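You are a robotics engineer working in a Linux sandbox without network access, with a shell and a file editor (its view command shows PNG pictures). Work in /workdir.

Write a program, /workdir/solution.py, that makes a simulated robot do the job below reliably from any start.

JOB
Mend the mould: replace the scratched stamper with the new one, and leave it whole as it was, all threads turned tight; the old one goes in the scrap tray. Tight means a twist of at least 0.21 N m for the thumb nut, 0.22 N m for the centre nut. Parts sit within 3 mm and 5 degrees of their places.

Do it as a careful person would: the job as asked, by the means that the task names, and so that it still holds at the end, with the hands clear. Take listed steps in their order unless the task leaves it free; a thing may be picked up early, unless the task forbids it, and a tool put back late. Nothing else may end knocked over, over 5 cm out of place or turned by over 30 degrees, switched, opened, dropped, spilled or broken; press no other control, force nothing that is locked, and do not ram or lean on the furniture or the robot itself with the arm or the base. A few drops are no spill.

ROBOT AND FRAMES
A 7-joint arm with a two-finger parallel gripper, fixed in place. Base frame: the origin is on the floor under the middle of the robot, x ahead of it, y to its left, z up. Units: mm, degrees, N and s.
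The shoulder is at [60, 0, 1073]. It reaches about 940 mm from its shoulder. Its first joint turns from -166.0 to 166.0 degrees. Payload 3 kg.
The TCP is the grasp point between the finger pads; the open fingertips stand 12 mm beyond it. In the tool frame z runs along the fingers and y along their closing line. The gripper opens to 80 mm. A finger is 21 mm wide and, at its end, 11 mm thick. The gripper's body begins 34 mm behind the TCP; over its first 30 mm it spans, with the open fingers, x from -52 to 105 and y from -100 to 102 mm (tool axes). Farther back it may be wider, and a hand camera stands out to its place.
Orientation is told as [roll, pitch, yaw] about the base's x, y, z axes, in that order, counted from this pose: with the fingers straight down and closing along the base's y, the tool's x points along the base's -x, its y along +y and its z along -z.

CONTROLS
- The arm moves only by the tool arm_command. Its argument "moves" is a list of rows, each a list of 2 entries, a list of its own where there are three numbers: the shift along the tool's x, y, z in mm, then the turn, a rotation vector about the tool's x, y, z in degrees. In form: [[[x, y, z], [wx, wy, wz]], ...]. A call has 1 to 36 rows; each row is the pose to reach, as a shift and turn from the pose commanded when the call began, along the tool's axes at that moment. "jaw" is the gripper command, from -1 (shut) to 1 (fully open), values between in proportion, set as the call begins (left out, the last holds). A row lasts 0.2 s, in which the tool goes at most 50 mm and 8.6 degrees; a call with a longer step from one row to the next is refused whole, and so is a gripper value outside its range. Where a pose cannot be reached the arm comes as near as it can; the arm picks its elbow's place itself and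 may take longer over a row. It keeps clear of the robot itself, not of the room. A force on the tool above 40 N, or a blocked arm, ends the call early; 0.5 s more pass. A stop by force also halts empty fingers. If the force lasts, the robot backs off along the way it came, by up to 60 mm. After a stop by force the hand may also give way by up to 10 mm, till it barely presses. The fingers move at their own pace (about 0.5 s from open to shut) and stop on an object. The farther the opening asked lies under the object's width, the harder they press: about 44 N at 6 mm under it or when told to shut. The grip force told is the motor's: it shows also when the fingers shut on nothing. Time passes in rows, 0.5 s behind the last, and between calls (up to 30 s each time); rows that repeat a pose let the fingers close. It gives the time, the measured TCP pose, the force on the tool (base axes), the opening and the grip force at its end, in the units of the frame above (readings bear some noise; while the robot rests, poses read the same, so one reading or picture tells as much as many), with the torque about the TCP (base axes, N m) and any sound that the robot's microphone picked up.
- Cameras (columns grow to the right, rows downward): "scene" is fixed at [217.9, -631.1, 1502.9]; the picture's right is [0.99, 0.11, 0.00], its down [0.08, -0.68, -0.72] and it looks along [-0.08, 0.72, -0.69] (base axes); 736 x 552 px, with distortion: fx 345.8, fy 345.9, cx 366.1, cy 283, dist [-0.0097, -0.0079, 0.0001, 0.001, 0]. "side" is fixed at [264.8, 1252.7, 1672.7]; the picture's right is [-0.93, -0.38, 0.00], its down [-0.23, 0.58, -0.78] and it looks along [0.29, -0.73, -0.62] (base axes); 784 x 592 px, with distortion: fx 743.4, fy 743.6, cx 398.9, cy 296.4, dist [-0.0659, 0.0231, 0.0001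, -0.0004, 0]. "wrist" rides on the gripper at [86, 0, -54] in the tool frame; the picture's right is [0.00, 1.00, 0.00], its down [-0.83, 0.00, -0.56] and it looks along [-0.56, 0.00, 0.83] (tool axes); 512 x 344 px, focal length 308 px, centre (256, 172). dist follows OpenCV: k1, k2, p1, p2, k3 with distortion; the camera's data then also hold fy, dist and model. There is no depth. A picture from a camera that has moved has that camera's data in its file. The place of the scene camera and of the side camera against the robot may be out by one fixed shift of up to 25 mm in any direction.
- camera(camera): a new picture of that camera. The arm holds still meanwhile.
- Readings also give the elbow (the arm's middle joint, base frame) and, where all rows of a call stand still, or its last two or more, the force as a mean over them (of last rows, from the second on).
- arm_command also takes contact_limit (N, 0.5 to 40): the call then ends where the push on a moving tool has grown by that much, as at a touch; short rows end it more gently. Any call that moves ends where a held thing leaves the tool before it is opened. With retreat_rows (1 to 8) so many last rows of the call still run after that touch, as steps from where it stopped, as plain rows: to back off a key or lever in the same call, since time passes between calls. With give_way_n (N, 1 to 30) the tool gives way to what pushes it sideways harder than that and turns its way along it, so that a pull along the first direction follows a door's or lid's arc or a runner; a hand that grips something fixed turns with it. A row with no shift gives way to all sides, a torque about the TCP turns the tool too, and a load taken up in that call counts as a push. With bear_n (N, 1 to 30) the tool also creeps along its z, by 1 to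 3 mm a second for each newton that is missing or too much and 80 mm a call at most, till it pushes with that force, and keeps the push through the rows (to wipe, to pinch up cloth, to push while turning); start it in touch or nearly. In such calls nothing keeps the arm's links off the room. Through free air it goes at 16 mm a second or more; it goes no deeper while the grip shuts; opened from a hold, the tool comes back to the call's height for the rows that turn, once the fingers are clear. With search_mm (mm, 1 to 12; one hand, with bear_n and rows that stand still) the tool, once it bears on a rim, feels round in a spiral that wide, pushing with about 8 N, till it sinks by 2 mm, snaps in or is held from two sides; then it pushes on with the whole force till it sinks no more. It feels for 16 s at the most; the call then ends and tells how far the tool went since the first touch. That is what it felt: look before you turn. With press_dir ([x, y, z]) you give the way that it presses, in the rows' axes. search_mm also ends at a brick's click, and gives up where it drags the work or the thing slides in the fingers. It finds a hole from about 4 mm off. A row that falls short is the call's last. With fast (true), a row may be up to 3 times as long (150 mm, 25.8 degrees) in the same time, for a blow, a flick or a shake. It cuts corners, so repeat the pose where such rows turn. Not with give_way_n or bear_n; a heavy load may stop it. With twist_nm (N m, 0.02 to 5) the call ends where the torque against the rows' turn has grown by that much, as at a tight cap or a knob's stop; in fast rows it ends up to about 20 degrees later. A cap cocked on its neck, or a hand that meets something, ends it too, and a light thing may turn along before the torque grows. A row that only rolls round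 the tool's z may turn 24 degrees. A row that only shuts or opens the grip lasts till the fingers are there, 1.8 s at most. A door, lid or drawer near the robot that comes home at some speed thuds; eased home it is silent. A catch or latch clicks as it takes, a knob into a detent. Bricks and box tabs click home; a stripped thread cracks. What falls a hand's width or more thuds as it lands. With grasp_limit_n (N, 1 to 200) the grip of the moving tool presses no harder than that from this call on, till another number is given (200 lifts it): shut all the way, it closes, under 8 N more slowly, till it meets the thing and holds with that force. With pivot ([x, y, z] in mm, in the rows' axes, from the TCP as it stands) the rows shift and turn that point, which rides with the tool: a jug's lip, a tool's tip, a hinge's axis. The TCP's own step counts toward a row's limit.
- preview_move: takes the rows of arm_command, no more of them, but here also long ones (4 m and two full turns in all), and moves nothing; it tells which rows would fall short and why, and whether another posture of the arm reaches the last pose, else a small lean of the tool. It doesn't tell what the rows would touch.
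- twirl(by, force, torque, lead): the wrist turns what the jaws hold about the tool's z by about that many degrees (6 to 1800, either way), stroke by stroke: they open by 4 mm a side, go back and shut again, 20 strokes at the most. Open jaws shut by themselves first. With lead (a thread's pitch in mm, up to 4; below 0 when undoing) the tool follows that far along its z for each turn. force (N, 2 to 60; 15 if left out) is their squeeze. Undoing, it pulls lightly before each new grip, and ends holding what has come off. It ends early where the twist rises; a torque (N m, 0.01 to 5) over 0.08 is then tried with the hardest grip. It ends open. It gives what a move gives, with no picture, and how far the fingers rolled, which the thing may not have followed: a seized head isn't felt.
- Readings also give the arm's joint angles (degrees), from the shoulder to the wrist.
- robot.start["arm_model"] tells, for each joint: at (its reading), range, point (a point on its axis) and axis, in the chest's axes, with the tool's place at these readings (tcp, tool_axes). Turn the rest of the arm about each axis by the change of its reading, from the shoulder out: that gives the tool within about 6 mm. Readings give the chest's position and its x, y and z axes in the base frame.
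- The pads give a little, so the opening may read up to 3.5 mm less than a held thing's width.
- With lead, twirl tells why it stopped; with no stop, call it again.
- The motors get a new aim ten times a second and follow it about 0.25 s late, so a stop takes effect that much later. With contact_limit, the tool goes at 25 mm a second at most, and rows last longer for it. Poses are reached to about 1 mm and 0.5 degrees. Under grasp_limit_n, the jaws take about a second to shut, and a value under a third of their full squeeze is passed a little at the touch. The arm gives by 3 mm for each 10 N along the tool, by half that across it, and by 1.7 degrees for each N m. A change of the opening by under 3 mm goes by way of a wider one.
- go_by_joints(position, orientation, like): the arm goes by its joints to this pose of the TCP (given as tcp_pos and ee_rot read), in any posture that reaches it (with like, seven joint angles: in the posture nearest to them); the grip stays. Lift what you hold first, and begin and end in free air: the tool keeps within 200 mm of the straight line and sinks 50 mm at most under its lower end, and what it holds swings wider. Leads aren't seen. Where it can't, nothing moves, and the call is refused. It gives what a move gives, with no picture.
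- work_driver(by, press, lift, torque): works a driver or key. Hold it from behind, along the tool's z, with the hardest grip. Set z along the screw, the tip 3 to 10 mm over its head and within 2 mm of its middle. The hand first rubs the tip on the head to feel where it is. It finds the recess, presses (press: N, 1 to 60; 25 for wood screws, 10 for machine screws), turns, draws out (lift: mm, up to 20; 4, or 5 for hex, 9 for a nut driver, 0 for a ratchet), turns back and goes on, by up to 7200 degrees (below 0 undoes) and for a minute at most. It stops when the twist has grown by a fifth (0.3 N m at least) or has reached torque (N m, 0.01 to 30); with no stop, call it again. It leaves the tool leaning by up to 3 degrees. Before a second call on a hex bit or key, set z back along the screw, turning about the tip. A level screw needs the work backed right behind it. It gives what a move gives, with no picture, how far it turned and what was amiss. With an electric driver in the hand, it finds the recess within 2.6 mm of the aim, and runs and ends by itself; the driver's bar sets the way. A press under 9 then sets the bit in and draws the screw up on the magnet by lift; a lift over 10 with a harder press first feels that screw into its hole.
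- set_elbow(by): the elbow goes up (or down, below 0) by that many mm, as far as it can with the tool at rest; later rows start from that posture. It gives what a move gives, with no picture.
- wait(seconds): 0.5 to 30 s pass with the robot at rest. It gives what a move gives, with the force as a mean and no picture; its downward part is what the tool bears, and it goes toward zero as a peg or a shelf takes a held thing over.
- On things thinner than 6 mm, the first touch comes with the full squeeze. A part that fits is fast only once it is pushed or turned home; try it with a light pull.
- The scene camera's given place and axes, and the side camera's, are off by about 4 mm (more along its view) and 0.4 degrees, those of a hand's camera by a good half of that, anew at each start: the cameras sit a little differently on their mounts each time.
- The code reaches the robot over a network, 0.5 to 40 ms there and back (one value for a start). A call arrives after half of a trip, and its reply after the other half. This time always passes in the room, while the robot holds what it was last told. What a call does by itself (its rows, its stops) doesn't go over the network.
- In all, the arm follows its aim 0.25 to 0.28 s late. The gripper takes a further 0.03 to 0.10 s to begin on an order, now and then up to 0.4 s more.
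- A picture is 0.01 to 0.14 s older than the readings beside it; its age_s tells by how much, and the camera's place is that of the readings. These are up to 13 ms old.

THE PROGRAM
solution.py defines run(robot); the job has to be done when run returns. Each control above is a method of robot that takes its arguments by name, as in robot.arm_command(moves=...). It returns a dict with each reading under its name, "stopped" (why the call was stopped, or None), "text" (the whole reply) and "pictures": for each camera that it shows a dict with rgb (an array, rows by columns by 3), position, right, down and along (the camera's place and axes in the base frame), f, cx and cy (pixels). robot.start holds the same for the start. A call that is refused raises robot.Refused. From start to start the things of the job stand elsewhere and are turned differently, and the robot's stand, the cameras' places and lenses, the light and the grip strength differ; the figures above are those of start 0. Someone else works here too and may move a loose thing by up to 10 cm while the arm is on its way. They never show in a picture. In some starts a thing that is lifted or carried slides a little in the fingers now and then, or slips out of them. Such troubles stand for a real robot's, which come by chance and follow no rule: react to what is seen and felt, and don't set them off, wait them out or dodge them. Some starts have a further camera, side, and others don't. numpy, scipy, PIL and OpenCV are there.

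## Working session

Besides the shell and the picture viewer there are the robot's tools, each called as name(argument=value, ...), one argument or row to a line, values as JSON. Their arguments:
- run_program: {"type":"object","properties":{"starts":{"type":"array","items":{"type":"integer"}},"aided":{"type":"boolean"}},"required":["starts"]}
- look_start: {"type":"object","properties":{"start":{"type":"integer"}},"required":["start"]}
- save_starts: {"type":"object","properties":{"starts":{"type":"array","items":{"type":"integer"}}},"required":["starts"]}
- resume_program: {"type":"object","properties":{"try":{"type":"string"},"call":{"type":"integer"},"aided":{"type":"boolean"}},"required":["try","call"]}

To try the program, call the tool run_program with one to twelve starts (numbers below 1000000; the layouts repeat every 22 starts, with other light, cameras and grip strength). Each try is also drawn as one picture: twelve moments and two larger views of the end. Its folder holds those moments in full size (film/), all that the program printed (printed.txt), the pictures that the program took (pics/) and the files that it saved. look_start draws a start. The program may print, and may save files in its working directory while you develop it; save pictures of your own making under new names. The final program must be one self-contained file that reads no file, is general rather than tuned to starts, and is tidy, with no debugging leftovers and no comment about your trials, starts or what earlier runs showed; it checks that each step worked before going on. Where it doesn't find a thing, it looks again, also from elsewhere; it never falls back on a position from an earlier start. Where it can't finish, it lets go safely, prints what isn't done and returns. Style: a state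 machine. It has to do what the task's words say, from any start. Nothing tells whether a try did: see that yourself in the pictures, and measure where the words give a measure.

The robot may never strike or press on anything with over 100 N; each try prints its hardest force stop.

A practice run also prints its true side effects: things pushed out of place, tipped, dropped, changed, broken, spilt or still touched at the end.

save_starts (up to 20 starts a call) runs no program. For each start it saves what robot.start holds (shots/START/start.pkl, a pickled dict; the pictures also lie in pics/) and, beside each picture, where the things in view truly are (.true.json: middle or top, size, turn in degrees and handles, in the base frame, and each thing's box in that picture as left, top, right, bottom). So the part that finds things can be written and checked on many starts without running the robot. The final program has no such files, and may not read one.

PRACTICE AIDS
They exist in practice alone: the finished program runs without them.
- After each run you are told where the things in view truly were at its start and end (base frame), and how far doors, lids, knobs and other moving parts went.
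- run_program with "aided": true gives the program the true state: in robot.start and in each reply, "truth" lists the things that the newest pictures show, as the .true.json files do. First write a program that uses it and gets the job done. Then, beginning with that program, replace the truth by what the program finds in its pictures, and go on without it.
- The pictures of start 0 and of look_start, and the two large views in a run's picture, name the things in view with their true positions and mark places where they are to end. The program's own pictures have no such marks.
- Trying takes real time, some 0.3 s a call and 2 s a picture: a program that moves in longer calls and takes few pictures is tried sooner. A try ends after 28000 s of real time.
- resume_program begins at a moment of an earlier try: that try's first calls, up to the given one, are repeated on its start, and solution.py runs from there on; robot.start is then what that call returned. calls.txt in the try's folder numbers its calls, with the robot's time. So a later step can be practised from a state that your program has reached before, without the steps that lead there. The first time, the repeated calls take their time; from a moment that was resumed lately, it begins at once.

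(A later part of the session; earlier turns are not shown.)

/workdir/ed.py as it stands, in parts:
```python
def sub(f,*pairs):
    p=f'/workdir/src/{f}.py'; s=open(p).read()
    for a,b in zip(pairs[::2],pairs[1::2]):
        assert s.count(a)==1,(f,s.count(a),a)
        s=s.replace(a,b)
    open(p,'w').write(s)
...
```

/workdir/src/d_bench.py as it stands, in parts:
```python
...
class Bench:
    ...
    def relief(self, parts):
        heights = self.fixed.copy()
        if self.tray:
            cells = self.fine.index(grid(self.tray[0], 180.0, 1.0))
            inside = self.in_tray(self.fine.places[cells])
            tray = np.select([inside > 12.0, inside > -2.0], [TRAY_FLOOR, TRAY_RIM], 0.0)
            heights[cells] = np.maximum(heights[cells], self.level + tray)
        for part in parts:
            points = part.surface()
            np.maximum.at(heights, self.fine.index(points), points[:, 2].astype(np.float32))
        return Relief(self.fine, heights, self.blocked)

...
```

```bash
cd /workdir; sed -n 420,800p src/e_hand.py
```

```text
                self.site.bench.blocked.append((pos, rot))
                raise Trouble("the fingers met something on their way down")
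            arm.move(arm.pos + 1.5 * UP, speed=20.0)

    def take(self, part, pos, rot, opening):
        """Grips a part and lifts it clear."""
        self.reach_for(pos, rot, opening)
        self.arm.grip(part.kind.width, part.kind.squeeze)
        self.lift(part)

    def lift(self, part):
        site, arm = self.site, self.arm
        pos, rot = arm.rot.T @ (part.pos - arm.pos), arm.rot.T @ part.rot
        if part.kind is not RING:
            square = rot[:, 2] * [1.0, 0.0, 1.0]
            pos[1], rot = 0.0, aligning(rot[:, 2], square / norm(square)) @ rot
        site.load, part.stage, part.flat = Load(part, pos, rot), Stage.LOOSE, False
        if not self.draw_up():
            raise Trouble(f"the {part.name} does not come free")
        self.measure_load()

    def draw_up(self):
        """Raises the held part clear of everything, easing it where it binds."""
        site, arm = self.site, self.arm
        ring = site.load.part.kind is RING
        clear = site.lowest(site.relief(), arm.pos, arm.rot)
        if ring:
            self.ease(level=False)
            arm.rise(arm.pos[2] + 5.0, speed=10.0, contact_limit=16.0)
            self.ease()
        for _ in range(10):
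            if not arm.rise(clear, speed=10.0 if ring else 20.0, contact_limit=5.0 if ring else 8.0):
                return True
            self.ease()
        return False

    def ease(self, level=True):
        """Gives way to what presses the held part sideways, and levels the ring, which droops."""
        site, arm = self.site, self.arm
        if level and site.load.part.kind is RING:
            self.measure_load()
            arm.move(*self.level_pose(site.load_pose()[0], arm.rot), speed=10.0, bound=True)
        for _ in range(3):
            force, twist = arm.loads()
            if norm(force[:2]) < 0.8 and abs(twist) < 0.08:
                break
            arm.move(arm.pos + GIVE * at_height(force, 0.0), turn_z(GIVE_TURN * twist) @ arm.rot, bound=True)

    def measure_load(self):
        """Sees how the held part sits in the fingers, and gives the picture.

        One picture tells little along the line of sight, so a mere slide is preferred to a turn.
        """
        site, load = self.site, self.site.load
        view = site.shoot()
        close = [site.eye.view(view.picture, (np.zeros(3), np.eye(3), self.arm.width))]
        if load.part.kind is RING:
            pos, rot, score = find_pose(close, HOLED_RING.moved(load.pos, load.rot), np.zeros(3), np.eye(3),
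                                        (7, 2, 7), (6, 6, 4), 0.1)
        else:
            shape, needs = load.part.kind.shape.moved(load.pos, load.rot), 0.5 if load.part.kind.small else 0.1
            pos, rot, score = find_pose(close, shape, np.zeros(3), np.eye(3), (2, 0.6, 6), (0, 0, 0), needs)
            if score < 0.8:
                turned = find_pose(close, shape, np.zeros(3), np.eye(3), (6, 0.6, 6), (0, 20, 0), needs)
                if turned[2] > score + 0.12:
                    pos, rot, score = turned
        if score > 0.4:
            load.pos, load.rot = pos + rot @ load.pos, rot @ load.rot
        return view

    def level_pose(self, goal, rot):
        """The tool's pose, near to a rotation, that has the held part level at a goal."""
        load = self.site.load
        rot = aligning(rot @ load.rot[:, 2]) @ rot
        return goal - rot @ load.pos, rot

    def slants(self):
        """The rotations of the tool to let the held part go in; those that have it more upright first."""
        load, now = self.site.load, self.arm.rot
        level = aligning(now @ load.rot[:, 2]) @ now
        slants = [now] + [level] * bool(-level[2, 2] > np.cos(np.radians(LEAN_RANGE[0])))
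        if load.part.kind.small:
            slants += [tool_rotation(tool_yaw(now), lean) for lean in np.linspace(*LEAN_RANGE, 20)]
        return sorted(slants, key=lambda rot: -(rot @ load.rot)[2, 2])

    def release_in(self, relief, goal, slant, lifts=(0.0, 2.0, 4.0, 7.0)):
        """The handiest pose of the tool, at a slant, to let the held part go at a goal."""
        load, kind = self.site.load, self.site.load.part.kind
        goal = goal - ((kind.hull @ (slant @ load.rot)[2]).min() + kind.height / 2) * UP
        options = [(goal - rot @ load.pos, rot, abs(angle) / 60.0)
                   for angle, rot in zip(ANY_TURN, turn_z(np.array(ANY_TURN)) @ slant)]
        options.sort(key=lambda option: strain(*option[:2]) + option[2])
        return next(((pos + lift * UP, rot) for lift in lifts for pos, rot, _ in options
                     if relief.admits(pos + lift * UP, rot, kind.width + SPARE)), None)

    def release_pose(self, goal):
        relief = self.site.relief()
        for slant in self.slants():
            if pose := self.release_in(relief, goal, slant):
                return pose
        raise Trouble(f"the {self.site.load.part.name} cannot be put down there")

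    def lower(self, pos, rot):
        """Lowers the held part till it rests; true if that is about where it should."""
        arm = self.arm
        if not arm.move(pos + 6.0 * UP, rot, speed=25.0, contact_limit=5.0):
            arm.feel(pos[2] - 5.0, force=2.5)
        if arm.pos[2] > pos[2] + 7.0:
            self.site.bench.blocked.append((pos, rot))
        return arm.pos[2] <= pos[2] + 7.0

    def let_go(self):
        site, arm = self.site, self.arm
        part = site.load.part
        part.pos, part.rot = site.load_pose()
        arm.set_jaw(part.kind.width + SPARE)
        site.load = None
        arm.rise(arm.pos[2] + 25.0, speed=25.0, contact_limit=10.0)

    def choose_spot(self, part):
        """A bare spot of the bench for a part: roomy, within easy reach and near the mould."""
        bench, kind = self.site.bench, part.kind
        places = bench.coarse.places
        room, inside = bench.room(self.site.lying(part), self.kept_free if kind is not RING else ())
        room, inside, out = room - kind.radius, inside - kind.radius, apart(places, SHOULDER)
        if kind.small:
            allowed = (room > 14.0) & (inside > 20.0) & (out > WORK_RANGE[0]) & (out < 785.0)
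            cost = 8.0 * np.maximum(45.0 - room, 0.0) + 5.0 * np.maximum(85.0 - inside, 0.0)
        else:
            allowed = (room > 8.0) & (inside > -30.0) & (out > WORK_RANGE[0] + 30.0) & (out < 880.0)
            cost = 12.0 * np.maximum(25.0 - room, 0.0) + 6.0 * np.maximum(15.0 - inside, 0.0)
        cost += apart(places, part.pos) + 2.0 * np.maximum(out - 720.0, 0.0) + 2.0 * np.maximum(420.0 - out, 0.0)
        mounted = [replace(other, pos=other.seat, rot=bench.rot) for other in self.site.parts]
        relief = bench.relief(self.site.lying(part) + mounted)
        spots = places[allowed][cost[allowed].argsort()]
        middles = [spot + kind.height / 2 * UP for spot in spots[:3000:3]]
        roomy = (middle for middle in middles if not kind.small or 6 <= sum(
            relief.admits(middle + pos, rot, kind.width + SPARE + 4.0) for pos, rot in holds(kind, 0.0)))
        best = next(roomy, None)
        if best is None:
            raise GiveUp(f"the bench has no room for the {part.name}")
        if self.site.load and kind.small:
            relief, slant = self.site.relief(), self.slants()[0]
            best = next((middle for middle in chain([best], roomy)
                         if self.release_in(relief, middle, slant, (5.0,))), best)
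        return at_height(best, bench.level)

    def ring_spot(self, ring):
        """Finds a spot for the ring, looks that it is bare, and keeps it free of small parts."""
        for _ in range(4):
            spot = self.choose_spot(ring)
            if self.scout.is_bare(self.site.look(spot, 400.0, lean=-10.0), spot, RING.radius + 4.0):
                self.kept_free = [(spot, RING.radius + 5.0)]
                return spot
        raise Trouble("no bare spot was found for the ring")

    def park_load(self, spot=None):
        """Puts the held part down on the bench."""
        site, part = self.site, self.site.load.part
        for _ in range(6):
            place = self.choose_spot(part) if spot is None else spot
            goal = place + part.kind.height / 2 * UP
            pos, rot = self.release_pose(goal)
            site.travel(pos + 35.0 * UP, rot)
            view = self.measure_load()
            if not part.kind.small or self.scout.is_bare(view, place, part.kind.radius + 8.0):
                if self.lower(*self.release_pose(goal)):
                    break
                site.bench.strike_out(place)
        else:
            raise Trouble(f"the {part.name} could not be put down")
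        self.let_go()
        part.flat = part.rot[2, 2] > 0.98 and abs(part.pos[2] - goal[2]) < 5.0
        if part.flat:
            part.pos, part.rot = at_height(part.pos, goal[2]), aligning(part.rot[:, 2]) @ part.rot
            part.stage = Stage.PARKED

    def park(self, part):
        """Takes a part from where it has been seen to a spot on the bench."""
        spot = self.ring_spot(part) if part.kind is RING else self.choose_spot(part)
        goal, rots = spot + part.kind.height / 2 * UP, turn_z(np.array(ANY_TURN))
        if part.flat and apart(part.pos, goal) < 12.0 and abs(part.pos[2] - goal[2]) < 2.0:
            part.stage = Stage.PARKED
            return
        grasp = part.rot[2, 2] > 0.85 and self.choose_grasp(part, goal, rots)
        if not grasp and part.kind is RING:
            grasp = self.choose_grasp(part, goal, rots, angles=ANY_TURN)
        if not grasp and part.kind.small:
            grasp = self.rough_grasp(part)
            if not grasp:
                return self.drag_out(part)
        if not grasp:
            raise Trouble(f"the {part.name} lies where the fingers cannot get at it")
        self.take(part, *grasp)
        self.park_load(None if part.kind.small else spot)

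    def fetch(self, part, goal, rots, leans=LEANS):
        """Picks a part up in a grasp that serves at a goal; if there is none, it is moved first."""
        for _ in range(4):
            grasp = part.rot[2, 2] > (0.99 if part.kind.small else 0.85) and self.choose_grasp(part, goal, rots, leans)
            if grasp:
                return self.take(part, *grasp)
            self.site.bench.strike_out(part.pos)
            self.park(part)
            self.scout.locate(part)
        raise Trouble(f"no grasp of the {part.name} serves")

    def seat_pose(self, part, rot):
        """The tool's pose that has the held part at its seat."""
        if part.kind is RING:
            rot = self.site.bench.rot @ self.site.load.rot.T
        return self.level_pose(part.seat, rot)

    def hover(self, part, rot):
        """Brings the held part right over its stud; gives the tool's pose with it seated."""
        site = self.site
        site.travel(*self.seat_pose(part, rot))
        for _ in range(3):
            self.measure_load()
            pos, rot = self.seat_pose(part, self.arm.rot)
            change = apart(pos, self.arm.pos) + norm(turn_vector(rot.T @ self.arm.rot))
            self.arm.move(at_height(pos, site.lowest(site.relief(), pos, rot, 6.0)), rot, 25.0, contact_limit=5.0)
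            if change < 2.0:
                break
        return pos, rot

    def feel_for_hole(self):
        arm = self.arm
        arm.send([(arm.pos, arm.rot)] * 5, search_mm=4.0, **arm.bearing_down(5.0))

    def slip_on(self, part):
        """Lowers the held washer, stamper or ring over its studs on to its seat."""
        arm = self.arm
        rot = self.release_pose(part.seat)[1] if part.kind is not RING else arm.rot
        for attempt in range(5):
            pos, rot = self.hover(part, rot)
            if self.slide_down(part, pos[2]):
                return self.let_go()
            if not self.draw_up():
                raise Trouble(f"the {part.name} is stuck")
        self.park_load()
        raise Trouble(f"the {part.name} does not go on")

    def slide_down(self, part, home):
        """Feels down to the height at which the held part is seated; true if it gets there."""
        arm, stalls = self.arm, 0
        for _ in range(8):
            before = arm.pos[2]
            arm.feel(home - 3.0, force=4.0, speed=8.0)
            if arm.pos[2] < home + 2.5:
                return True
            stalls = stalls + 1 if before - arm.pos[2] < 1.5 else 0
            if stalls > 1:
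                break
            if stalls and part.kind is not RING:
                self.feel_for_hole()
            else:
                self.ease()
                home = self.seat_pose(part, arm.rot)[0][2]
        return False


# ---------------------------------------------------------------- threads

RUNNING_GRIP = 20       # N; the fingers slip before they can harm a thread
SNUG = 0.12             # N m
TIGHT = (0.35, 0.33, 0.31, 0.29, 0.27)  # N m, for each new grip


@dataclass
class Strokes:
    """The range of rolls through which the hand can turn a nut."""
    lean: float
    least: float
    most: float

    @property
    def span(self):
        return self.most - self.least


class Spanner:
    """Turns nuts with the fingers, stroke by stroke."""

    def __init__(self, site, handler):
        self.site, self.handler, self.arm = site, handler, site.arm

    @staticmethod
    def pose(nut, lean, roll, height=0.0):
        return (nut.seat + holds(nut.kind, lean)[0][0] + height * UP, tool_rotation(bearing(nut.seat) + roll, lean))

    def plan(self, nut):
        relief, plans = self.site.relief(nut), []
        rolls = np.arange(ROLL_RANGE[0] + 5.0, ROLL_RANGE[1] - 4.0, 5.0)
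        for lean in LEANS[:4]:
            free = [relief.admits(*self.pose(nut, lean, roll), nut.kind.width + SPARE) for roll in rolls]
            ends = np.flatnonzero(np.diff(np.r_[False, free, False])).reshape(-1, 2)
            plans += [Strokes(lean, rolls[first], rolls[last - 1]) for first, last in ends]
        if not plans or max(plan.span for plan in plans) < 30.0:
            raise GiveUp(f"the {nut.name} cannot be reached")
        return max(plans, key=lambda plan: plan.span - 2.0 * plan.lean)

    def regrip(self, nut, plan, roll, height, force):
        """Opens, goes round to a roll, and grips the nut, which is that high over its seat."""
        arm = self.arm
        pos, rot = self.pose(nut, plan.lean, roll, height)
        if apart(arm.pos, pos) > 5.0 or abs(arm.pos[2] - pos[2]) > 12.0:
            self.handler.reach_for(pos, rot, nut.kind.width + SPARE)
        else:
            arm.set_jaw(nut.kind.width + SPARE)
            arm.move(pos, tool_rotation(tool_yaw(arm.rot), plan.lean), speed=40.0)
            if abs(tool_roll(arm.pos, arm.rot) - roll) > 1.0:
                arm.spin(tool_roll(arm.pos, arm.rot) - roll)
            arm.move(pos, rot, speed=40.0)
        arm.grip(nut.kind.width, force)
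        nut.pos, nut.rot = nut.seat + height * UP, np.eye(3)

    def comes_off(self):
        """Pulls lightly at the gripped nut."""
        return not self.arm.feel(self.arm.pos[2] + 7.0, force=4.0, speed=5.0)

    def unscrew(self, nut):
        """Undoes a nut and lifts it off its stud."""
        plan, turns = self.plan(nut), 0.0
        start = max(0.0, nut.pos[2] - nut.seat[2])
        while turns < 14.0:
            self.regrip(nut, plan, plan.least, min(start + PITCH * turns, 10.0), HARDEST)
            self.arm.spin(-plan.span, lead=PITCH, bound=True)
            turns += plan.span / 360.0
            height = self.arm.pos[2]
            if start + PITCH * turns > 5.5 and self.comes_off():
                nut.pos = nut.pos + (self.arm.pos[2] - height + PITCH * plan.span / 360.0) * UP
                return self.handler.lift(nut)
        raise Trouble(f"the {nut.name} does not come off")

    def start_thread(self, nut, plan):
        """Sets the held nut on its stud and turns it till the thread holds it."""
        arm, handler = self.arm, self.handler
        for attempt in range(6):
            if self.site.load_pose()[1][2, 2] < 0.9:
                break
            pos, rot = handler.hover(nut, self.pose(nut, plan.lean, plan.most)[1])
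            if not arm.feel(pos[2] + 2.0, force=3.0):
                continue
            if attempt % 2:
                handler.feel_for_hole()
            arm.spin(plan.span, **arm.bearing_down(5.0))
            height = self.site.load_pose()[0][2] - nut.seat[2]
            if not self.comes_off():
                self.site.load, nut.stage = None, Stage.MOUNTED
                return height
        handler.park_load()
        raise Trouble(f"the thread of the {nut.name} does not take")

    def run_down(self, nut, plan, height):
        for stroke in range(int(12.0 * 360.0 / plan.span)):
            self.regrip(nut, plan, plan.most, max(0.0, height - PITCH * stroke * plan.span / 360.0), RUNNING_GRIP)
            if self.arm.spin(plan.span, lead=PITCH * (nut.pos[2] > nut.seat[2]), bound=True, twist_nm=SNUG):
                return self.leave(nut)
        raise Trouble(f"the {nut.name} does not come home")

    def tighten(self, nut):
        """Turns a nut on by small steps till it has twice borne the whole twist."""
        arm, plan = self.arm, self.plan(nut)
        span = min(plan.span, 90.0)
        for twist in TIGHT:
            self.regrip(nut, plan, np.clip(60.0, plan.least + span, plan.most), 0.0, HARDEST)
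            borne = 0
            for _ in range(int(span / 4.0)):
                arm.spin(4.0, step=2.0, bound=True)
                borne += arm.reading["ft_torque"][2] > twist
                if borne > 1:
                    return self.leave(nut)
        raise Trouble(f"the {nut.name} does not get tight")

    def leave(self, nut):
        self.arm.set_jaw(nut.kind.width + SPARE)
        self.arm.rise(self.arm.pos[2] + 30.0, speed=25.0, contact_limit=10.0)
```

```bash
cd /workdir; cat src/f_job.py src/dev_hooks.py; cat lg.sh ed.py; cat dev4.py
```

```text
# ---------------------------------------------------------------- the job

class State(Enum):
    SURVEY = auto()
    UNSCREW_THUMB_NUTS = auto()
    LIFT_WASHERS = auto()
    LIFT_RING = auto()
    UNSCREW_CENTRE_NUT = auto()
    SCRAP_OLD_STAMPER = auto()
    FIT_NEW_STAMPER = auto()
    SCREW_ON_CENTRE_NUT = auto()
    FIT_RING = auto()
    FIT_WASHERS = auto()
    SCREW_ON_THUMB_NUTS = auto()
    TIGHTEN_THUMB_NUTS = auto()
    INSPECT = auto()
    DONE = auto()


MOST_TROUBLES = 25      # in one state


class Job:
    """Each state's method checks its own work and gives the next state.

    After a trouble the hand is freed and the state is entered again; it goes on with what is left.
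    """

    def __init__(self, robot):
        self.site = Site(robot)
        self.arm = self.site.arm
        self.scout = Scout(self.site)
        self.handler = Handler(self.site, self.scout)
        self.spanner = Spanner(self.site, self.handler)
        self.thumb_nuts, self.washers = [], []
        self.ring = self.centre_nut = self.old = self.new = None
        self.at_work = None
        self.troubles = (Trouble, robot.Refused)

    def run(self):
        state, setbacks = State.SURVEY, Counter()
        try:
            while state is not State.DONE:
                try:
                    state = getattr(self, state.name.lower())()
                except self.troubles as trouble:
                    print(f"{state.name}: {trouble}")
                    setbacks[state] += 1
                    if setbacks[state] > MOST_TROUBLES:
                        raise GiveUp(trouble) from trouble
                    self.free_hand()
            print("The mould is mended.")
        except GiveUp as reason:
            self.free_hand()
            print(f"Not done from {state.name} on: {reason}.")
            for part in self.site.parts:
                print(f"  The {part.name} is {part.stage.value}.")
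        self.withdraw()

    def free_hand(self):
        """Puts a held part down, or notes where a lost one went; then opens the fingers and rises."""
        site, arm = self.site, self.arm
        with suppress(GiveUp, *self.troubles):
            if site.load and arm.held_width and self.handler.draw_up():
                self.handler.park_load()
        with suppress(*self.troubles):
            if site.load and arm.held_width:
                arm.feel(site.bench.level + 13.0, force=3.0, speed=15.0)
        if site.load:
            site.load.part.pos, site.load.part.rot = site.load_pose()
            site.load.part.lost = True
        elif self.at_work and self.at_work.stage is Stage.PARKED:
            self.at_work.stage = Stage.LOOSE
        site.load, arm.held_width = None, None
        with suppress(*self.troubles):
            arm.set_jaw(min(arm.width + SPARE, 80.0))
            arm.rise(arm.pos[2] + 35.0, speed=25.0, contact_limit=12.0)

    def withdraw(self):
        if self.site.bench:
            try:
                self.arm.rise(self.site.bench.face[2] + 150.0)
            except self.troubles:
                print("The hand could not be drawn back further.")

    # ------------------------------------------------------------ steps shared by the states

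    def on_own_stud(self, nut):
        return apart(nut.pos, nut.seat) < 3.0 and nut.pos[2] < nut.seat[2] + 11.0

    def take_off(self, part):
        """Takes a part off the mould, or from where it fell, and lays it on the bench."""
        self.at_work = part
        for _ in range(8):
            if part.stage is Stage.LOOSE:
                self.scout.locate(part)
            if part.stage is Stage.PARKED:
                return
            if part.kind in (THUMB_NUT, CENTRE_NUT) and self.on_own_stud(part):
                self.spanner.unscrew(part)
                self.handler.park_load()
            else:
                self.handler.park(part)
        raise Trouble(f"the {part.name} does not lie flat")

    def put_on(self, part):
        """Puts a washer, the ring or the new stamper at its place."""
        self.at_work = part
        if part.stage is Stage.FITTED:
            return
        self.scout.locate(part)
        if norm(part.pos - part.seat) > 3.5 or not self.scout.is_seated(part):
            rots = [self.site.bench.rot] if part.kind is RING else turn_z(np.array(ANY_TURN))
            self.handler.fetch(part, part.seat, rots)
            self.handler.slip_on(part)
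            if not self.scout.is_seated(part):
                raise Trouble(f"the {part.name} is not at its place")
        part.pos, part.rot, part.stage = part.seat, self.site.bench.rot, Stage.FITTED

    def screw_on(self, nut):
        """Runs a nut down its stud till it is snug."""
        self.at_work = nut
        if nut.stage in (Stage.FITTED, Stage.TIGHT):
            return
        plan = self.spanner.plan(nut)
        if nut.stage is not Stage.MOUNTED:
            self.scout.locate(nut)
        if self.on_own_stud(nut):
            self.spanner.unscrew(nut)
        else:
            self.handler.fetch(nut, nut.seat, turn_z(np.array(ANY_TURN)), [plan.lean])
        self.spanner.run_down(nut, plan, self.spanner.start_thread(nut, plan))
        if not self.scout.is_seated(nut):
            raise Trouble(f"the {nut.name} binds before it is home")
        nut.pos, nut.stage = nut.seat, Stage.FITTED

    def tighten(self, nut):
        self.at_work = nut
        if nut.stage is not Stage.TIGHT:
            self.spanner.tighten(nut)
            nut.stage = Stage.TIGHT

    def is_scrapped(self):
        """Looks whether the old stamper lies flat inside the tray."""
        old, bench = self.old, self.site.bench
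        self.scout.locate(old)
        return (bench.in_tray(old.pos) > STAMPER.radius and tilt_of(old.rot) < 3.0
                and old.pos[2] < bench.level + TRAY_FLOOR + STAMPER.height / 2 + 3.0)

    # ------------------------------------------------------------ the states

    def survey(self):
        site = self.site
        site.bench, site.parts = None, []
        face, rot, views = self.scout.find_mould()
        site.bench = Bench(face, rot)

        def part(name, kind, stud=np.zeros(3)):
            seat = face + rot @ stud + SEATS[kind] * UP
            site.parts.append(Part(name, kind, seat, seat, rot))
            return site.parts[-1]

        self.thumb_nuts = [part(f"thumb nut {k + 1}", THUMB_NUT, stud) for k, stud in enumerate(STUDS)]
        self.washers = [part(f"washer {k + 1}", WASHER, stud) for k, stud in enumerate(STUDS)]
        self.ring, self.centre_nut = part("clamp ring", RING), part("centre nut", CENTRE_NUT)
        self.old = part("scratched stamper", STAMPER)
        place = self.scout.survey(views)
        self.new = part("new stamper", STAMPER)
        self.new.pos, self.new.stage = place, Stage.PARKED
        site.bench.add_fixtures(self.new)
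        self.scout.locate(self.new)
        self.scout.find_tray()
        self.handler.ring_spot(self.ring)
        return State.UNSCREW_THUMB_NUTS

    def unscrew_thumb_nuts(self):
        for nut in self.thumb_nuts:
            self.take_off(nut)
        return State.LIFT_WASHERS

    def lift_washers(self):
        for washer in self.washers:
            self.take_off(washer)
        return State.LIFT_RING

    def lift_ring(self):
        self.take_off(self.ring)
        self.handler.kept_free = []
        return State.UNSCREW_CENTRE_NUT

    def unscrew_centre_nut(self):
        self.take_off(self.centre_nut)
        return State.SCRAP_OLD_STAMPER

    def scrap_old_stamper(self):
        old, site = self.old, self.site
        self.at_work = old
        self.scout.find_tray()
        if old.stage is Stage.MOUNTED or not self.is_scrapped():
            goal = site.bench.tray[0] + (TRAY_FLOOR + STAMPER.height / 2) * UP
            self.handler.fetch(old, goal, turn_z(np.array(ANY_TURN)))
            site.travel(*self.handler.release_pose(goal))
            self.handler.measure_load()
            self.handler.lower(*self.handler.release_pose(goal))
            self.handler.let_go()
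            old.pos, old.rot, old.flat = at_height(old.pos, goal[2]), np.eye(3), True
            self.scout.find_tray()
            if not self.is_scrapped():
                raise Trouble("the scratched stamper is not inside the tray")
        old.stage = Stage.SCRAPPED
        return State.FIT_NEW_STAMPER

    def fit_new_stamper(self):
        self.put_on(self.new)
        return State.SCREW_ON_CENTRE_NUT

    def screw_on_centre_nut(self):
        self.screw_on(self.centre_nut)
        self.tighten(self.centre_nut)
        return State.FIT_RING

    def fit_ring(self):
        self.put_on(self.ring)
        return State.FIT_WASHERS

    def fit_washers(self):
        for washer in self.washers:
            self.put_on(washer)
        return State.SCREW_ON_THUMB_NUTS

    def screw_on_thumb_nuts(self):
        for nut in self.thumb_nuts:
            self.screw_on(nut)
        return State.TIGHTEN_THUMB_NUTS

    def tighten_thumb_nuts(self):
        for nut in self.thumb_nuts:
            self.tighten(nut)
        return State.INSPECT

    def inspect(self):
        bench = self.site.bench
        self.scout.find_tray()
        if not self.is_scrapped():
            self.old.stage = Stage.LOOSE
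            return State.SCRAP_OLD_STAMPER
        view = self.site.look(bench.face, 330.0, lean=-10.0)
        if find_pose([view], WHOLE_MOULD, bench.face, bench.rot, (2, 2, 2), (0, 0, 1))[2] < WELL_SEEN:
            raise GiveUp("the mould does not look whole")
        return State.DONE


def run(robot):
    Job(robot).run()

# ---- development hooks
import pickle, time, traceback, json, os
np.set_printoptions(precision=1,suppress=True,linewidth=220)
_LOG=open('log.txt','w'); _D={'t':0,'truth':[],'n':0,'shots':[],'depth':0}
def log(*a): print('%6.1f #%d'%(_D['t'],_D['n']),' '*_D['depth'],*a,file=_LOG,flush=True)
_SKIP=("stops so far",'time','tcp_pos','ee_rot','force:','ft_torque','gripper_width','finger_force','joint angles','elbow','chest','joints allow','mean force')
_NAMES={'thumb nut':('thumb nut',),'washer':('thick washer',),'centre nut':('centre nut',),'stamper':('stamper','scratched stamper'),'clamp ring':('clamp ring',)}
def _true(kind,pos):
    T=[t for t in _D['truth'] if t['name'] in _NAMES[kind.name]]
    if not T: return ''
    t=min(T,key=lambda t:norm(np.array(t['centre'])-pos)); return f"ERR {pos-np.array(t['centre'])-(.5*UP if kind is STAMPER else 0)} true tilt {t['tilt']} yaw {t['yaw']}"
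class _Spy:
    def __init__(s,r): s._r=r; s.start=r.start; s.Refused=r.Refused; _D['truth']=r.start.get('truth',[])
    def __getattr__(s,name):
        def call(**kw):
            try: r=getattr(s._r,name)(**kw)
            except s.Refused as e: log('REFUSED',e); raise
            _D['n']+=1; _D['t']=r.get('time',_D['t'])
            if name=='camera': _D['truth']=r.get('truth',[])
            else:
                extra=' / '.join(l for l in r['text'].split('\n') if l.strip() and not l.startswith(_SKIP))
                extra=extra.replace("the force on the tool changed by as much as was asked; the commanded pose now lies on the row's line, as far along as the tool got",'CONTACT').replace('; the commanded pose is now the measured one','')
                o={k:v for k,v in kw.items() if k not in('moves','press_dir')}
                log('.',len(kw.get('moves',[])),np.array(kw['moves'][-1]).ravel() if 'moves' in kw else name,o or '','->',r['tcp_pos'],r['ee_rot'],'F',r.get('mean force',r['force']),'m'*('mean force' in r),'T',r['ft_torque'],'w',r['gripper_width'],r['finger_force'],extra)
            return r
        return call
def _fmt(a):
    if isinstance(a,Part): return a.name
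    if isinstance(a,(float,int,str,bool,Strokes,np.bool_)) or a is None: return str(round(a,2) if isinstance(a,float) else a)
    if isinstance(a,np.ndarray): return str(a) if a.shape==(3,) else ('yaw%.0f/%.0f'%(tool_yaw(a),tilt_of(a)) if a.shape==(3,3) else '..')
    if isinstance(a,(tuple,list)) and len(a)<4: return '('+' '.join(map(_fmt,a))+')'
    return '_'
def _trace(cls,names,after=None):
    for name in names.split():
        def mk(f,name):
            def g(self,*a,**k):
                log('>',name,*map(_fmt,a)); _D['depth']+=1
                try: r=f(self,*a,**k)
                except Exception as e:
                    if not getattr(e,'seen',0): log('!!',name,type(e).__name__,e); e.seen=1
                    raise
                finally: _D['depth']-=1
                x=after(self,name,a,r) if after else ''
                if x or r is not None: log('<',name,_fmt(r),x or '')
                return r
            return g
        setattr(cls,name,mk(getattr(cls,name),name))
def _after(self,name,a,r):
    if name in('locate','examine'): p=a[0]; return f'{p.pos} tilt {np.degrees(np.arccos(np.clip(p.rot[2,2],-1,1))):.1f} yaw {angle_of(p.rot[:,0]):.1f} flat {p.flat} {_true(p.kind,p.pos)}'
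    if name=='is_seated': return _true(a[0].kind,a[0].seat)
    if name=='measure_load':
        L=self.site.load; p,R=self.site.load_pose(); return f'{L.part.name} in hand {L.pos} tilt {tilt_of(R):.1f} yaw {angle_of(R[:,0]):.1f} {_true(L.part.kind,p)}'
    if name=='find_mould': return f'eye {self.site.eye.offset} bench {self.site.eye.bench} yaw {angle_of(r[1][:,0]):.2f} '+_true(CENTRE_NUT,r[0]+21*UP)
    if name=='find_tray': return str(self.site.bench.tray)
_trace(Scout,'find_mould survey find_tray locate examine is_seated is_bare guesses',_after)
_trace(Handler,'choose_grasp rough_grasp drag_out take lift draw_up ease slide_down measure_load lower let_go choose_spot park_load park fetch hover feel_for_hole slip_on',_after)
_trace(Spanner,'plan unscrew comes_off start_thread run_down tighten')
_trace(Job,'free_hand '+' '.join(s.name.lower() for s in State if s is not State.DONE))
_fp=find_pose
def find_pose(views,shape,pos,rot,*a,**k):
    r=_fp(views,shape,pos,rot,*a,**k); log('fit',r[0]-pos,'tilt %.1f'%tilt_of(r[1]),'score %.2f'%r[2]); return r
_shoot=Eye.shoot
def _shoot2(self):
    v=_shoot(self); _D['shots'].append(dict(n=_D['n'],tag=str(_D['n']),p=v.hand[0],R=v.hand[1],w=v.hand[2],pic={k:x for k,x in v.picture.items() if k!='rgb'},truth=_D['truth'],eye=(self.offset,self.axes,self.bench)))
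    pickle.dump(_D['shots'],open('meta.pkl','wb')); log('shot',len(_D['shots'])-1); return v
Eye.shoot=_shoot2
def _map(job):
    b=job.site.bench
    if not b: return
    h=job.site.relief().heights[b.fine.index(b.coarse.places)]-b.level
    im=np.zeros(h.shape+(3,),np.uint8); im[b.steepness>0]=60; im[b.top()]+=30; im[b.bare()]=(200,150,110); im[b.looks['red']]=(0,0,160); im[h>.5]=np.stack([np.clip(255-h,0,255),np.clip(120+h*2,0,255),np.clip(h*4,0,255)],-1)[h>.5]
    for c,r in job.handler.kept_free: im[abs(apart(b.coarse.places,c)-r)<3]=255
    for r in WORK_RANGE+(797,): im[abs(apart(b.coarse.places,SHOULDER)-r)<2]=(0,255,255)
    cv2.imwrite(f"map{_D['n']}.png",im)
for _n in ('lift_ring','fit_new_stamper'):
    def _mk(f):
        def g(self): _map(self); return f(self)
        return g
    setattr(Job,_n,_mk(getattr(Job,_n)))
import builtins
_said=Counter()
def print(*a,**k):
    if 'file' not in k:
        _said[str(a)]+=1
        if _said[str(a)]>2 or str(a[0]).startswith('  The'): return
    builtins.print(*a,**k)
def run(robot):
    job=Job(_Spy(robot)); _D['job']=job
    try: DEV(job) if 'DEV' in globals() else job.run()
    except Exception: log(traceback.format_exc()); print(traceback.format_exc()[-200:])
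    _map(job); log('cpu',time.process_time())
#!/bin/bash
# lg.sh run_start [pattern of lines to drop]
f=$(ls -d /workdir/runs/$1* | tail -1)/log.txt
grep -v '^ *[0-9.]* #[0-9]* *\. \| shot [0-9]\| fit \[' $f | grep -v "${2:-NOTHING}" | cut -c1-${W:-200}
def sub(f,*pairs):
    p=f'/workdir/src/{f}.py'; s=open(p).read()
    for a,b in zip(pairs[::2],pairs[1::2]):
        assert s.count(a)==1,(f,s.count(a),a)
        s=s.replace(a,b)
    open(p,'w').write(s)
def between(f,a,b,new):
    p=f'/workdir/src/{f}.py'; s=open(p).read(); assert s.count(a)==1,(f,s.count(a),a)
    i=s.index(a); j=s.index(b,i) if b else len(s); open(p,'w').write(s[:i]+new+s[j:])

def DEV(job):
    """parts put right beside the mould, then dragged out"""
    job.survey(); site,h,arm=job.site,job.handler,job.arm
    rng=np.random.default_rng(int(site.bench.face[0]))
    def guarded(f):
        for _ in range(1):
            try: return f()
            except (Trouble,site.robot.Refused) as e: print('T',e); job.free_hand()
    nut=job.thumb_nuts[2]; guarded(lambda: job.take_off(nut))
    w=job.washers[2]; guarded(lambda: job.take_off(w))
    for k,part in enumerate([nut,w,nut,w]):
        log('DROP',k,part.name)
        def drop():
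            job.scout.locate(part); g=h.choose_grasp(part,part.pos,turn_z(np.array(ANY_TURN)),[0.,-30.,-20.]) or h.rough_grasp(part); h.take(part,*g)
            a=-90+rng.choice([-1,1])*rng.uniform(11,22)
            p=site.bench.face+(125+part.kind.radius)*direction(a); site.travel(at_height(p,790),tool_rotation(a+180,0))
            part.pos,part.rot=site.load_pose(); arm.set_jaw(60); site.load=None; part.lost=True; part.stage=Stage.LOOSE; part.flat=False
        def drag():
            job.scout.locate(part); h.drag_out(part); job.scout.locate(part)
        guarded(drop); guarded(drag); guarded(lambda: job.take_off(part)); guarded(lambda: job.scout.locate(part)); log('DROPPED END',part.stage,_true(part.kind,part.pos))
```

```bash
cd /workdir; python3 - <<'E'
from ed import *
sub('d_bench','[inside > 12.0, inside > -2.0]','[inside > 12.0, inside > -6.0]')
E
ls runs | tail -12; nproc; W=170 ./lg.sh 025_start12 'ease\|draw_up\|measure_load' | grep -n 'examine\|drag\|DROP\|!!' | head -70
```

```text
022_start12
022_start21
022_start4
022_start9
023_start12
023_start21
023_start4
023_start9
024_start1
024_start21
025_start1
025_start21
2ls: cannot access '/workdir/runs/025_start12*': No such file or directory
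grep: /log.txt: No such file or directory
```

```bash
cd /workdir; for s in 1 21; do W=170 ./lg.sh 025_start$s'/' 'ease\|draw_up\|measure_load' | grep 'examine\|drag\|DROP\|!!' | head -60; echo; done 2>&1 | head -5;  for s in 025_start1 025_start21; do grep 'examine\|drag\|DROP\|!!' runs/$s/log.txt | cut -c1-170 | head -60; echo; done
```

```text
grep: /workdir/runs/025_start1/solution.py/log.txt: Not a directory

grep: /workdir/runs/025_start21/solution.py/log.txt: Not a directory

 200.8 #109  DROP 0 thumb nut 3
 221.3 #123   > examine thumb nut 3 [424.5 316.6 747.1] 40.88
 226.3 #127   < examine True [423.6 316.8 747.1] tilt 0.0 yaw 0.1 flat True ERR [-0.4  0.8 -0.9] true tilt 0 yaw -166.0
 226.3 #127  > drag_out thumb nut 3
 247.9 #135   > examine thumb nut 3 [388.  294.2 748.1] 42.08
 252.9 #139   < examine True [387.2 295.7 748.1] tilt 0.0 yaw 0.1 flat True ERR [-0.8 -0.3  0.1] true tilt 0 yaw -166.0
 279.5 #157  DROPPED END Stage.PARKED ERR [-0.1 -1.2 -0.9] true tilt 0 yaw -166.0
 279.5 #157  DROP 1 washer 3
 301.1 #170   > examine washer 3 [512.8 319.4 743.1] 35.24
 306.1 #174   < examine True [514.  319.  743.1] tilt 0.0 yaw 0.0 flat True ERR [-0.  -1.  -0.9] true tilt 0 yaw -40.0
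 306.1 #174  > drag_out washer 3
 328.2 #182   > examine washer 3 [514.5 276.5 743.1] 31.15
 333.1 #186   < examine True [515.5 276.  743.1] tilt 0.0 yaw -0.1 flat True ERR [ 0.5  1.  -0.9] true tilt 0 yaw -40.0
 342.5 #191    !! take Trouble the fingers met something on their way down
 348.7 #195  DROPPED END Stage.LOOSE ERR [-0.1 -0.8 -0.9] true tilt 0 yaw -40.0
 348.7 #195  DROP 2 thumb nut 3
 367.4 #208   > examine thumb nut 3 [512.1 316.1 747.1] 34.97
 372.4 #212   < examine True [514.4 316.9 747.1] tilt 0.0 yaw -0.1 flat True ERR [ 0.4 -0.1 -0.9] true tilt 0 yaw -102.0
 372.4 #212  > drag_out thumb nut 3
 393.6 #220   > examine thumb nut 3 [550.  327.4 747.1] 33.34
 398.5 #224   < examine True [550.3 328.6 747.1] tilt 0.0 yaw -0.1 flat True ERR [-0.7 -0.4 -0.9] true tilt 0 yaw -102.0
 426.8 #241  DROPPED END Stage.PARKED ERR [-0.1 -0.2 -0.9] true tilt 0 yaw -101.0
 426.8 #241  DROP 3 washer 3
 449.0 #254   > examine washer 3 [460.3 316.9 763.1] 41.25
 454.1 #258   < examine False [427.8 322.6 804.6] tilt 10.0 yaw 117.8 flat False ERR [-1.2 -2.4 52.6] true tilt 90 yaw 162.0
 454.1 #258   > examine washer 3 [427.3 328.9 757.1] 41.25
 475.4 #266   < examine False [427.8 322.6 804.6] tilt 10.0 yaw 117.8 flat False ERR [-1.2 -2.4 52.6] true tilt 90 yaw 162.0
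 475.4 #266   > examine washer 3 [433.3 175.9 744.1] 41.25
 501.2 #274   < examine False [427.8 322.6 804.6] tilt 10.0 yaw 117.8 flat False ERR [-1.2 -2.4 52.6] true tilt 90 yaw 162.0
 510.6 #276   > examine washer 3 [471.9 319.  763.1] -168.74
 526.4 #284   < examine False [427.8 322.6 804.6] tilt 10.0 yaw 117.8 flat False ERR [-1.2 -2.4 52.6] true tilt 90 yaw 162.0
 526.4 #284   > examine washer 3 [435.9 325.  757.1] -168.74
 557.4 #292   < examine False [427.8 322.6 804.6] tilt 10.0 yaw 117.8 flat False ERR [-1.2 -2.4 52.6] true tilt 90 yaw 162.0
 557.4 #292   > examine washer 3 [435.9 172.  744.1] -168.74
 584.4 #300   < examine False [427.8 322.6 804.6] tilt 10.0 yaw 117.8 flat False ERR [-1.2 -2.4 52.6] true tilt 90 yaw 162.0
 593.9 #302   > examine washer 3 [418.2 329.2 757.1] 62.51
 609.9 #310   < examine True [410.  343.  753.3] tilt 73.9 yaw 155.9 flat False ERR [-19.   18.    1.3] true tilt 90 yaw 162.0
 609.9 #310  > drag_out washer 3
 609.9 #310   !! drag_out Trouble the washer 3 lies where the fingers cannot get at it
 623.5 #314   > examine washer 3 [461.1 315.8 763.1] 44.41
 628.4 #318   < examine False [410.  343.  753.3] tilt 73.9 yaw 155.9 flat False ERR [-19.   18.    1.3] true tilt 90 yaw 162.0
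 628.4 #318   > examine washer 3 [437.1 171.8 744.1] 44.41
 649.1 #326   < examine False [410.  343.  753.3] tilt 73.9 yaw 155.9 flat False ERR [-19.   18.    1.3] true tilt 90 yaw 162.0
 649.1 #326   > examine washer 3 [422.1 327.8 757.1] 44.41
 676.9 #334   < examine False [410.  343.  753.3] tilt 73.9 yaw 155.9 flat False ERR [-19.   18.    1.3] true tilt 90 yaw 162.0
 691.4 #336   > examine washer 3 [471.9 319.1 763.1] -165.58
 695.8 #340   < examine False [410.  343.  753.3] tilt 73.9 yaw 155.9 flat False ERR [-19.   18.    1.3] true tilt 90 yaw 162.0
 695.8 #340   > examine washer 3 [435.9 325.1 757.1] -165.58
 721.2 #348   < examine False [410.  343.  753.3] tilt 73.9 yaw 155.9 flat False ERR [-19.   18.    1.3] true tilt 90 yaw 162.0
 721.2 #348   > examine washer 3 [471.9 325.1 794.1] -165.58
 742.9 #356   < examine True [445.2 330.3 781.3] tilt 86.7 yaw -14.9 flat False ERR [16.2  5.3 29.3] true tilt 90 yaw 162.0
 742.9 #356   > drag_out washer 3
 765.0 #361    !! drag_out Trouble the arm was stopped: stopped in row 12: the force on the tool passed its limit at 40 N (the readings are from after the stop); the comm
 770.3 #365   > examine washer 3 [462.7 315.8 763.1] 40.65
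 775.3 #369   < examine False [445.2 330.3 781.3] tilt 86.7 yaw -14.9 flat False ERR [16.2  5.3 29.3] true tilt 90 yaw 162.0
 775.3 #369   > examine washer 3 [438.7 174.8 744.1] 40.65
 796.6 #377   < examine False [445.2 330.3 781.3] tilt 86.7 yaw -14.9 flat False ERR [16.2  5.3 29.3] true tilt 90 yaw 162.0
 796.6 #377   > examine washer 3 [423.7 327.8 757.1] 40.65
 821.7 #386   < examine False [445.2 330.3 781.3] tilt 86.7 yaw -14.9 flat False ERR [16.2  5.3 29.3] true tilt 90 yaw 162.0
 835.6 #388   > examine washer 3 [471.5 320.5 763.1] -169.39

 174.3 #95    !! park_load Dropped the part has slipped out of the fingers
 177.6 #97  DROP 0 thumb nut 3
 196.6 #109   > examine thumb nut 3 [711.5 217.3 747.9] 18.35
 201.6 #113   < examine True [712.3 216.2 747.9] tilt 0.0 yaw 0.2 flat True ERR [ 0.3  0.2 -0.1] true tilt 0 yaw -111.0
 201.6 #113  > drag_out thumb nut 3
 224.0 #121   > examine thumb nut 3 [712.1 173.  747.9] 14.64
 229.0 #125   < examine True [713.8 174.  747.9] tilt 0.0 yaw 0.1 flat True ERR [ 0.8 -0.  -0.1] true tilt 0 yaw -111.0
 239.3 #130    !! take Trouble the fingers met something on their way down
 245.7 #134  DROPPED END Stage.LOOSE ERR [ 0.1 -0.4 -0.1] true tilt 0 yaw -111.0
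 245.7 #134  DROP 1 washer 3
 248.3 #136   > examine washer 3 [594.2 136.8 744.9] 18.52
 253.3 #140   < examine True [593.3 139.1 744.9] tilt 0.0 yaw -0.1 flat True ERR [-0.7 -0.9 -0.1] true tilt 177 yaw 178.0
 269.8 #150   > examine washer 3 [622.3 221.  743.9] 21.44
 274.8 #154   < examine True [621.3 220.4 743.9] tilt 0.0 yaw 180.0 flat True ERR [ 0.3  0.4 -0.1] true tilt 180 yaw -142.0
 274.8 #154  > drag_out washer 3
 298.7 #162   > examine washer 3 [601.5 181.9 743.9] 18.58
 303.6 #166   < examine True [600.  182.5 743.9] tilt 0.0 yaw 0.0 flat True ERR [ 0.  -0.5 -0.1] true tilt 180 yaw -142.0
 327.4 #183  DROPPED END Stage.PARKED ERR [ 0.6 -0.2 -0.1] true tilt 180 yaw -143.0
 327.4 #183  DROP 2 thumb nut 3
 347.3 #195   > examine thumb nut 3 [605.4 190.  747.9] 21.41
 352.2 #199   < examine True [604.8 188.3 747.9] tilt 180.0 yaw 179.9 flat False ERR [-0.2  0.3 -0.1] true tilt 180 yaw -31.0
 352.2 #199  > drag_out thumb nut 3
 371.9 #207   > examine thumb nut 3 [635.  158.8 747.9] 15.21
 376.9 #211   < examine True [634.2 158.2 747.9] tilt 180.0 yaw 179.9 flat False ERR [-0.8 -0.8 -0.1] true tilt 180 yaw -30.0
 379.7 #213   > examine thumb nut 3 [633.9 157.2 747.9] 15.37
 384.6 #217   < examine True [634.5 159.  747.9] tilt 180.0 yaw -179.9 flat False ERR [-0.5  0.  -0.1] true tilt 180 yaw -30.0
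 421.4 #234   > examine thumb nut 3 [714.1 -84.3 747.9] -7.18
 443.4 #242   < examine True [711.8 -85.8 754.9] tilt 90.0 yaw -14.5 flat False ERR [-0.2  0.2 -0.1] true tilt 90 yaw 165.0
 481.8 #256   > examine thumb nut 3 [711.  -91.2 747.9] -7.52
 486.7 #260   < examine True [710.8 -92.7 747.9] tilt 0.0 yaw -0.1 flat True ERR [-0.2 -0.7 -0.1] true tilt 0 yaw -130.0
 489.8 #262  DROPPED END Stage.PARKED ERR [ 0.7  0.  -0.1] true tilt 0 yaw -130.0
 489.8 #262  DROP 3 washer 3
 507.5 #274   > examine washer 3 [632.4 218.9 743.9] 20.99
 512.5 #278   < examine True [630.5 219.1 743.9] tilt 0.0 yaw 4.1 flat True ERR [-0.5  0.1 -0.1] true tilt 180 yaw -101.0
 512.5 #278  > drag_out washer 3
 538.0 #286   > examine washer 3 [610.4 181.1 743.9] 18.12
 543.0 #290   < examine True [610.1 182.2 743.9] tilt 0.0 yaw 0.0 flat True 
 567.5 #307  DROPPED END Stage.PARKED 
```

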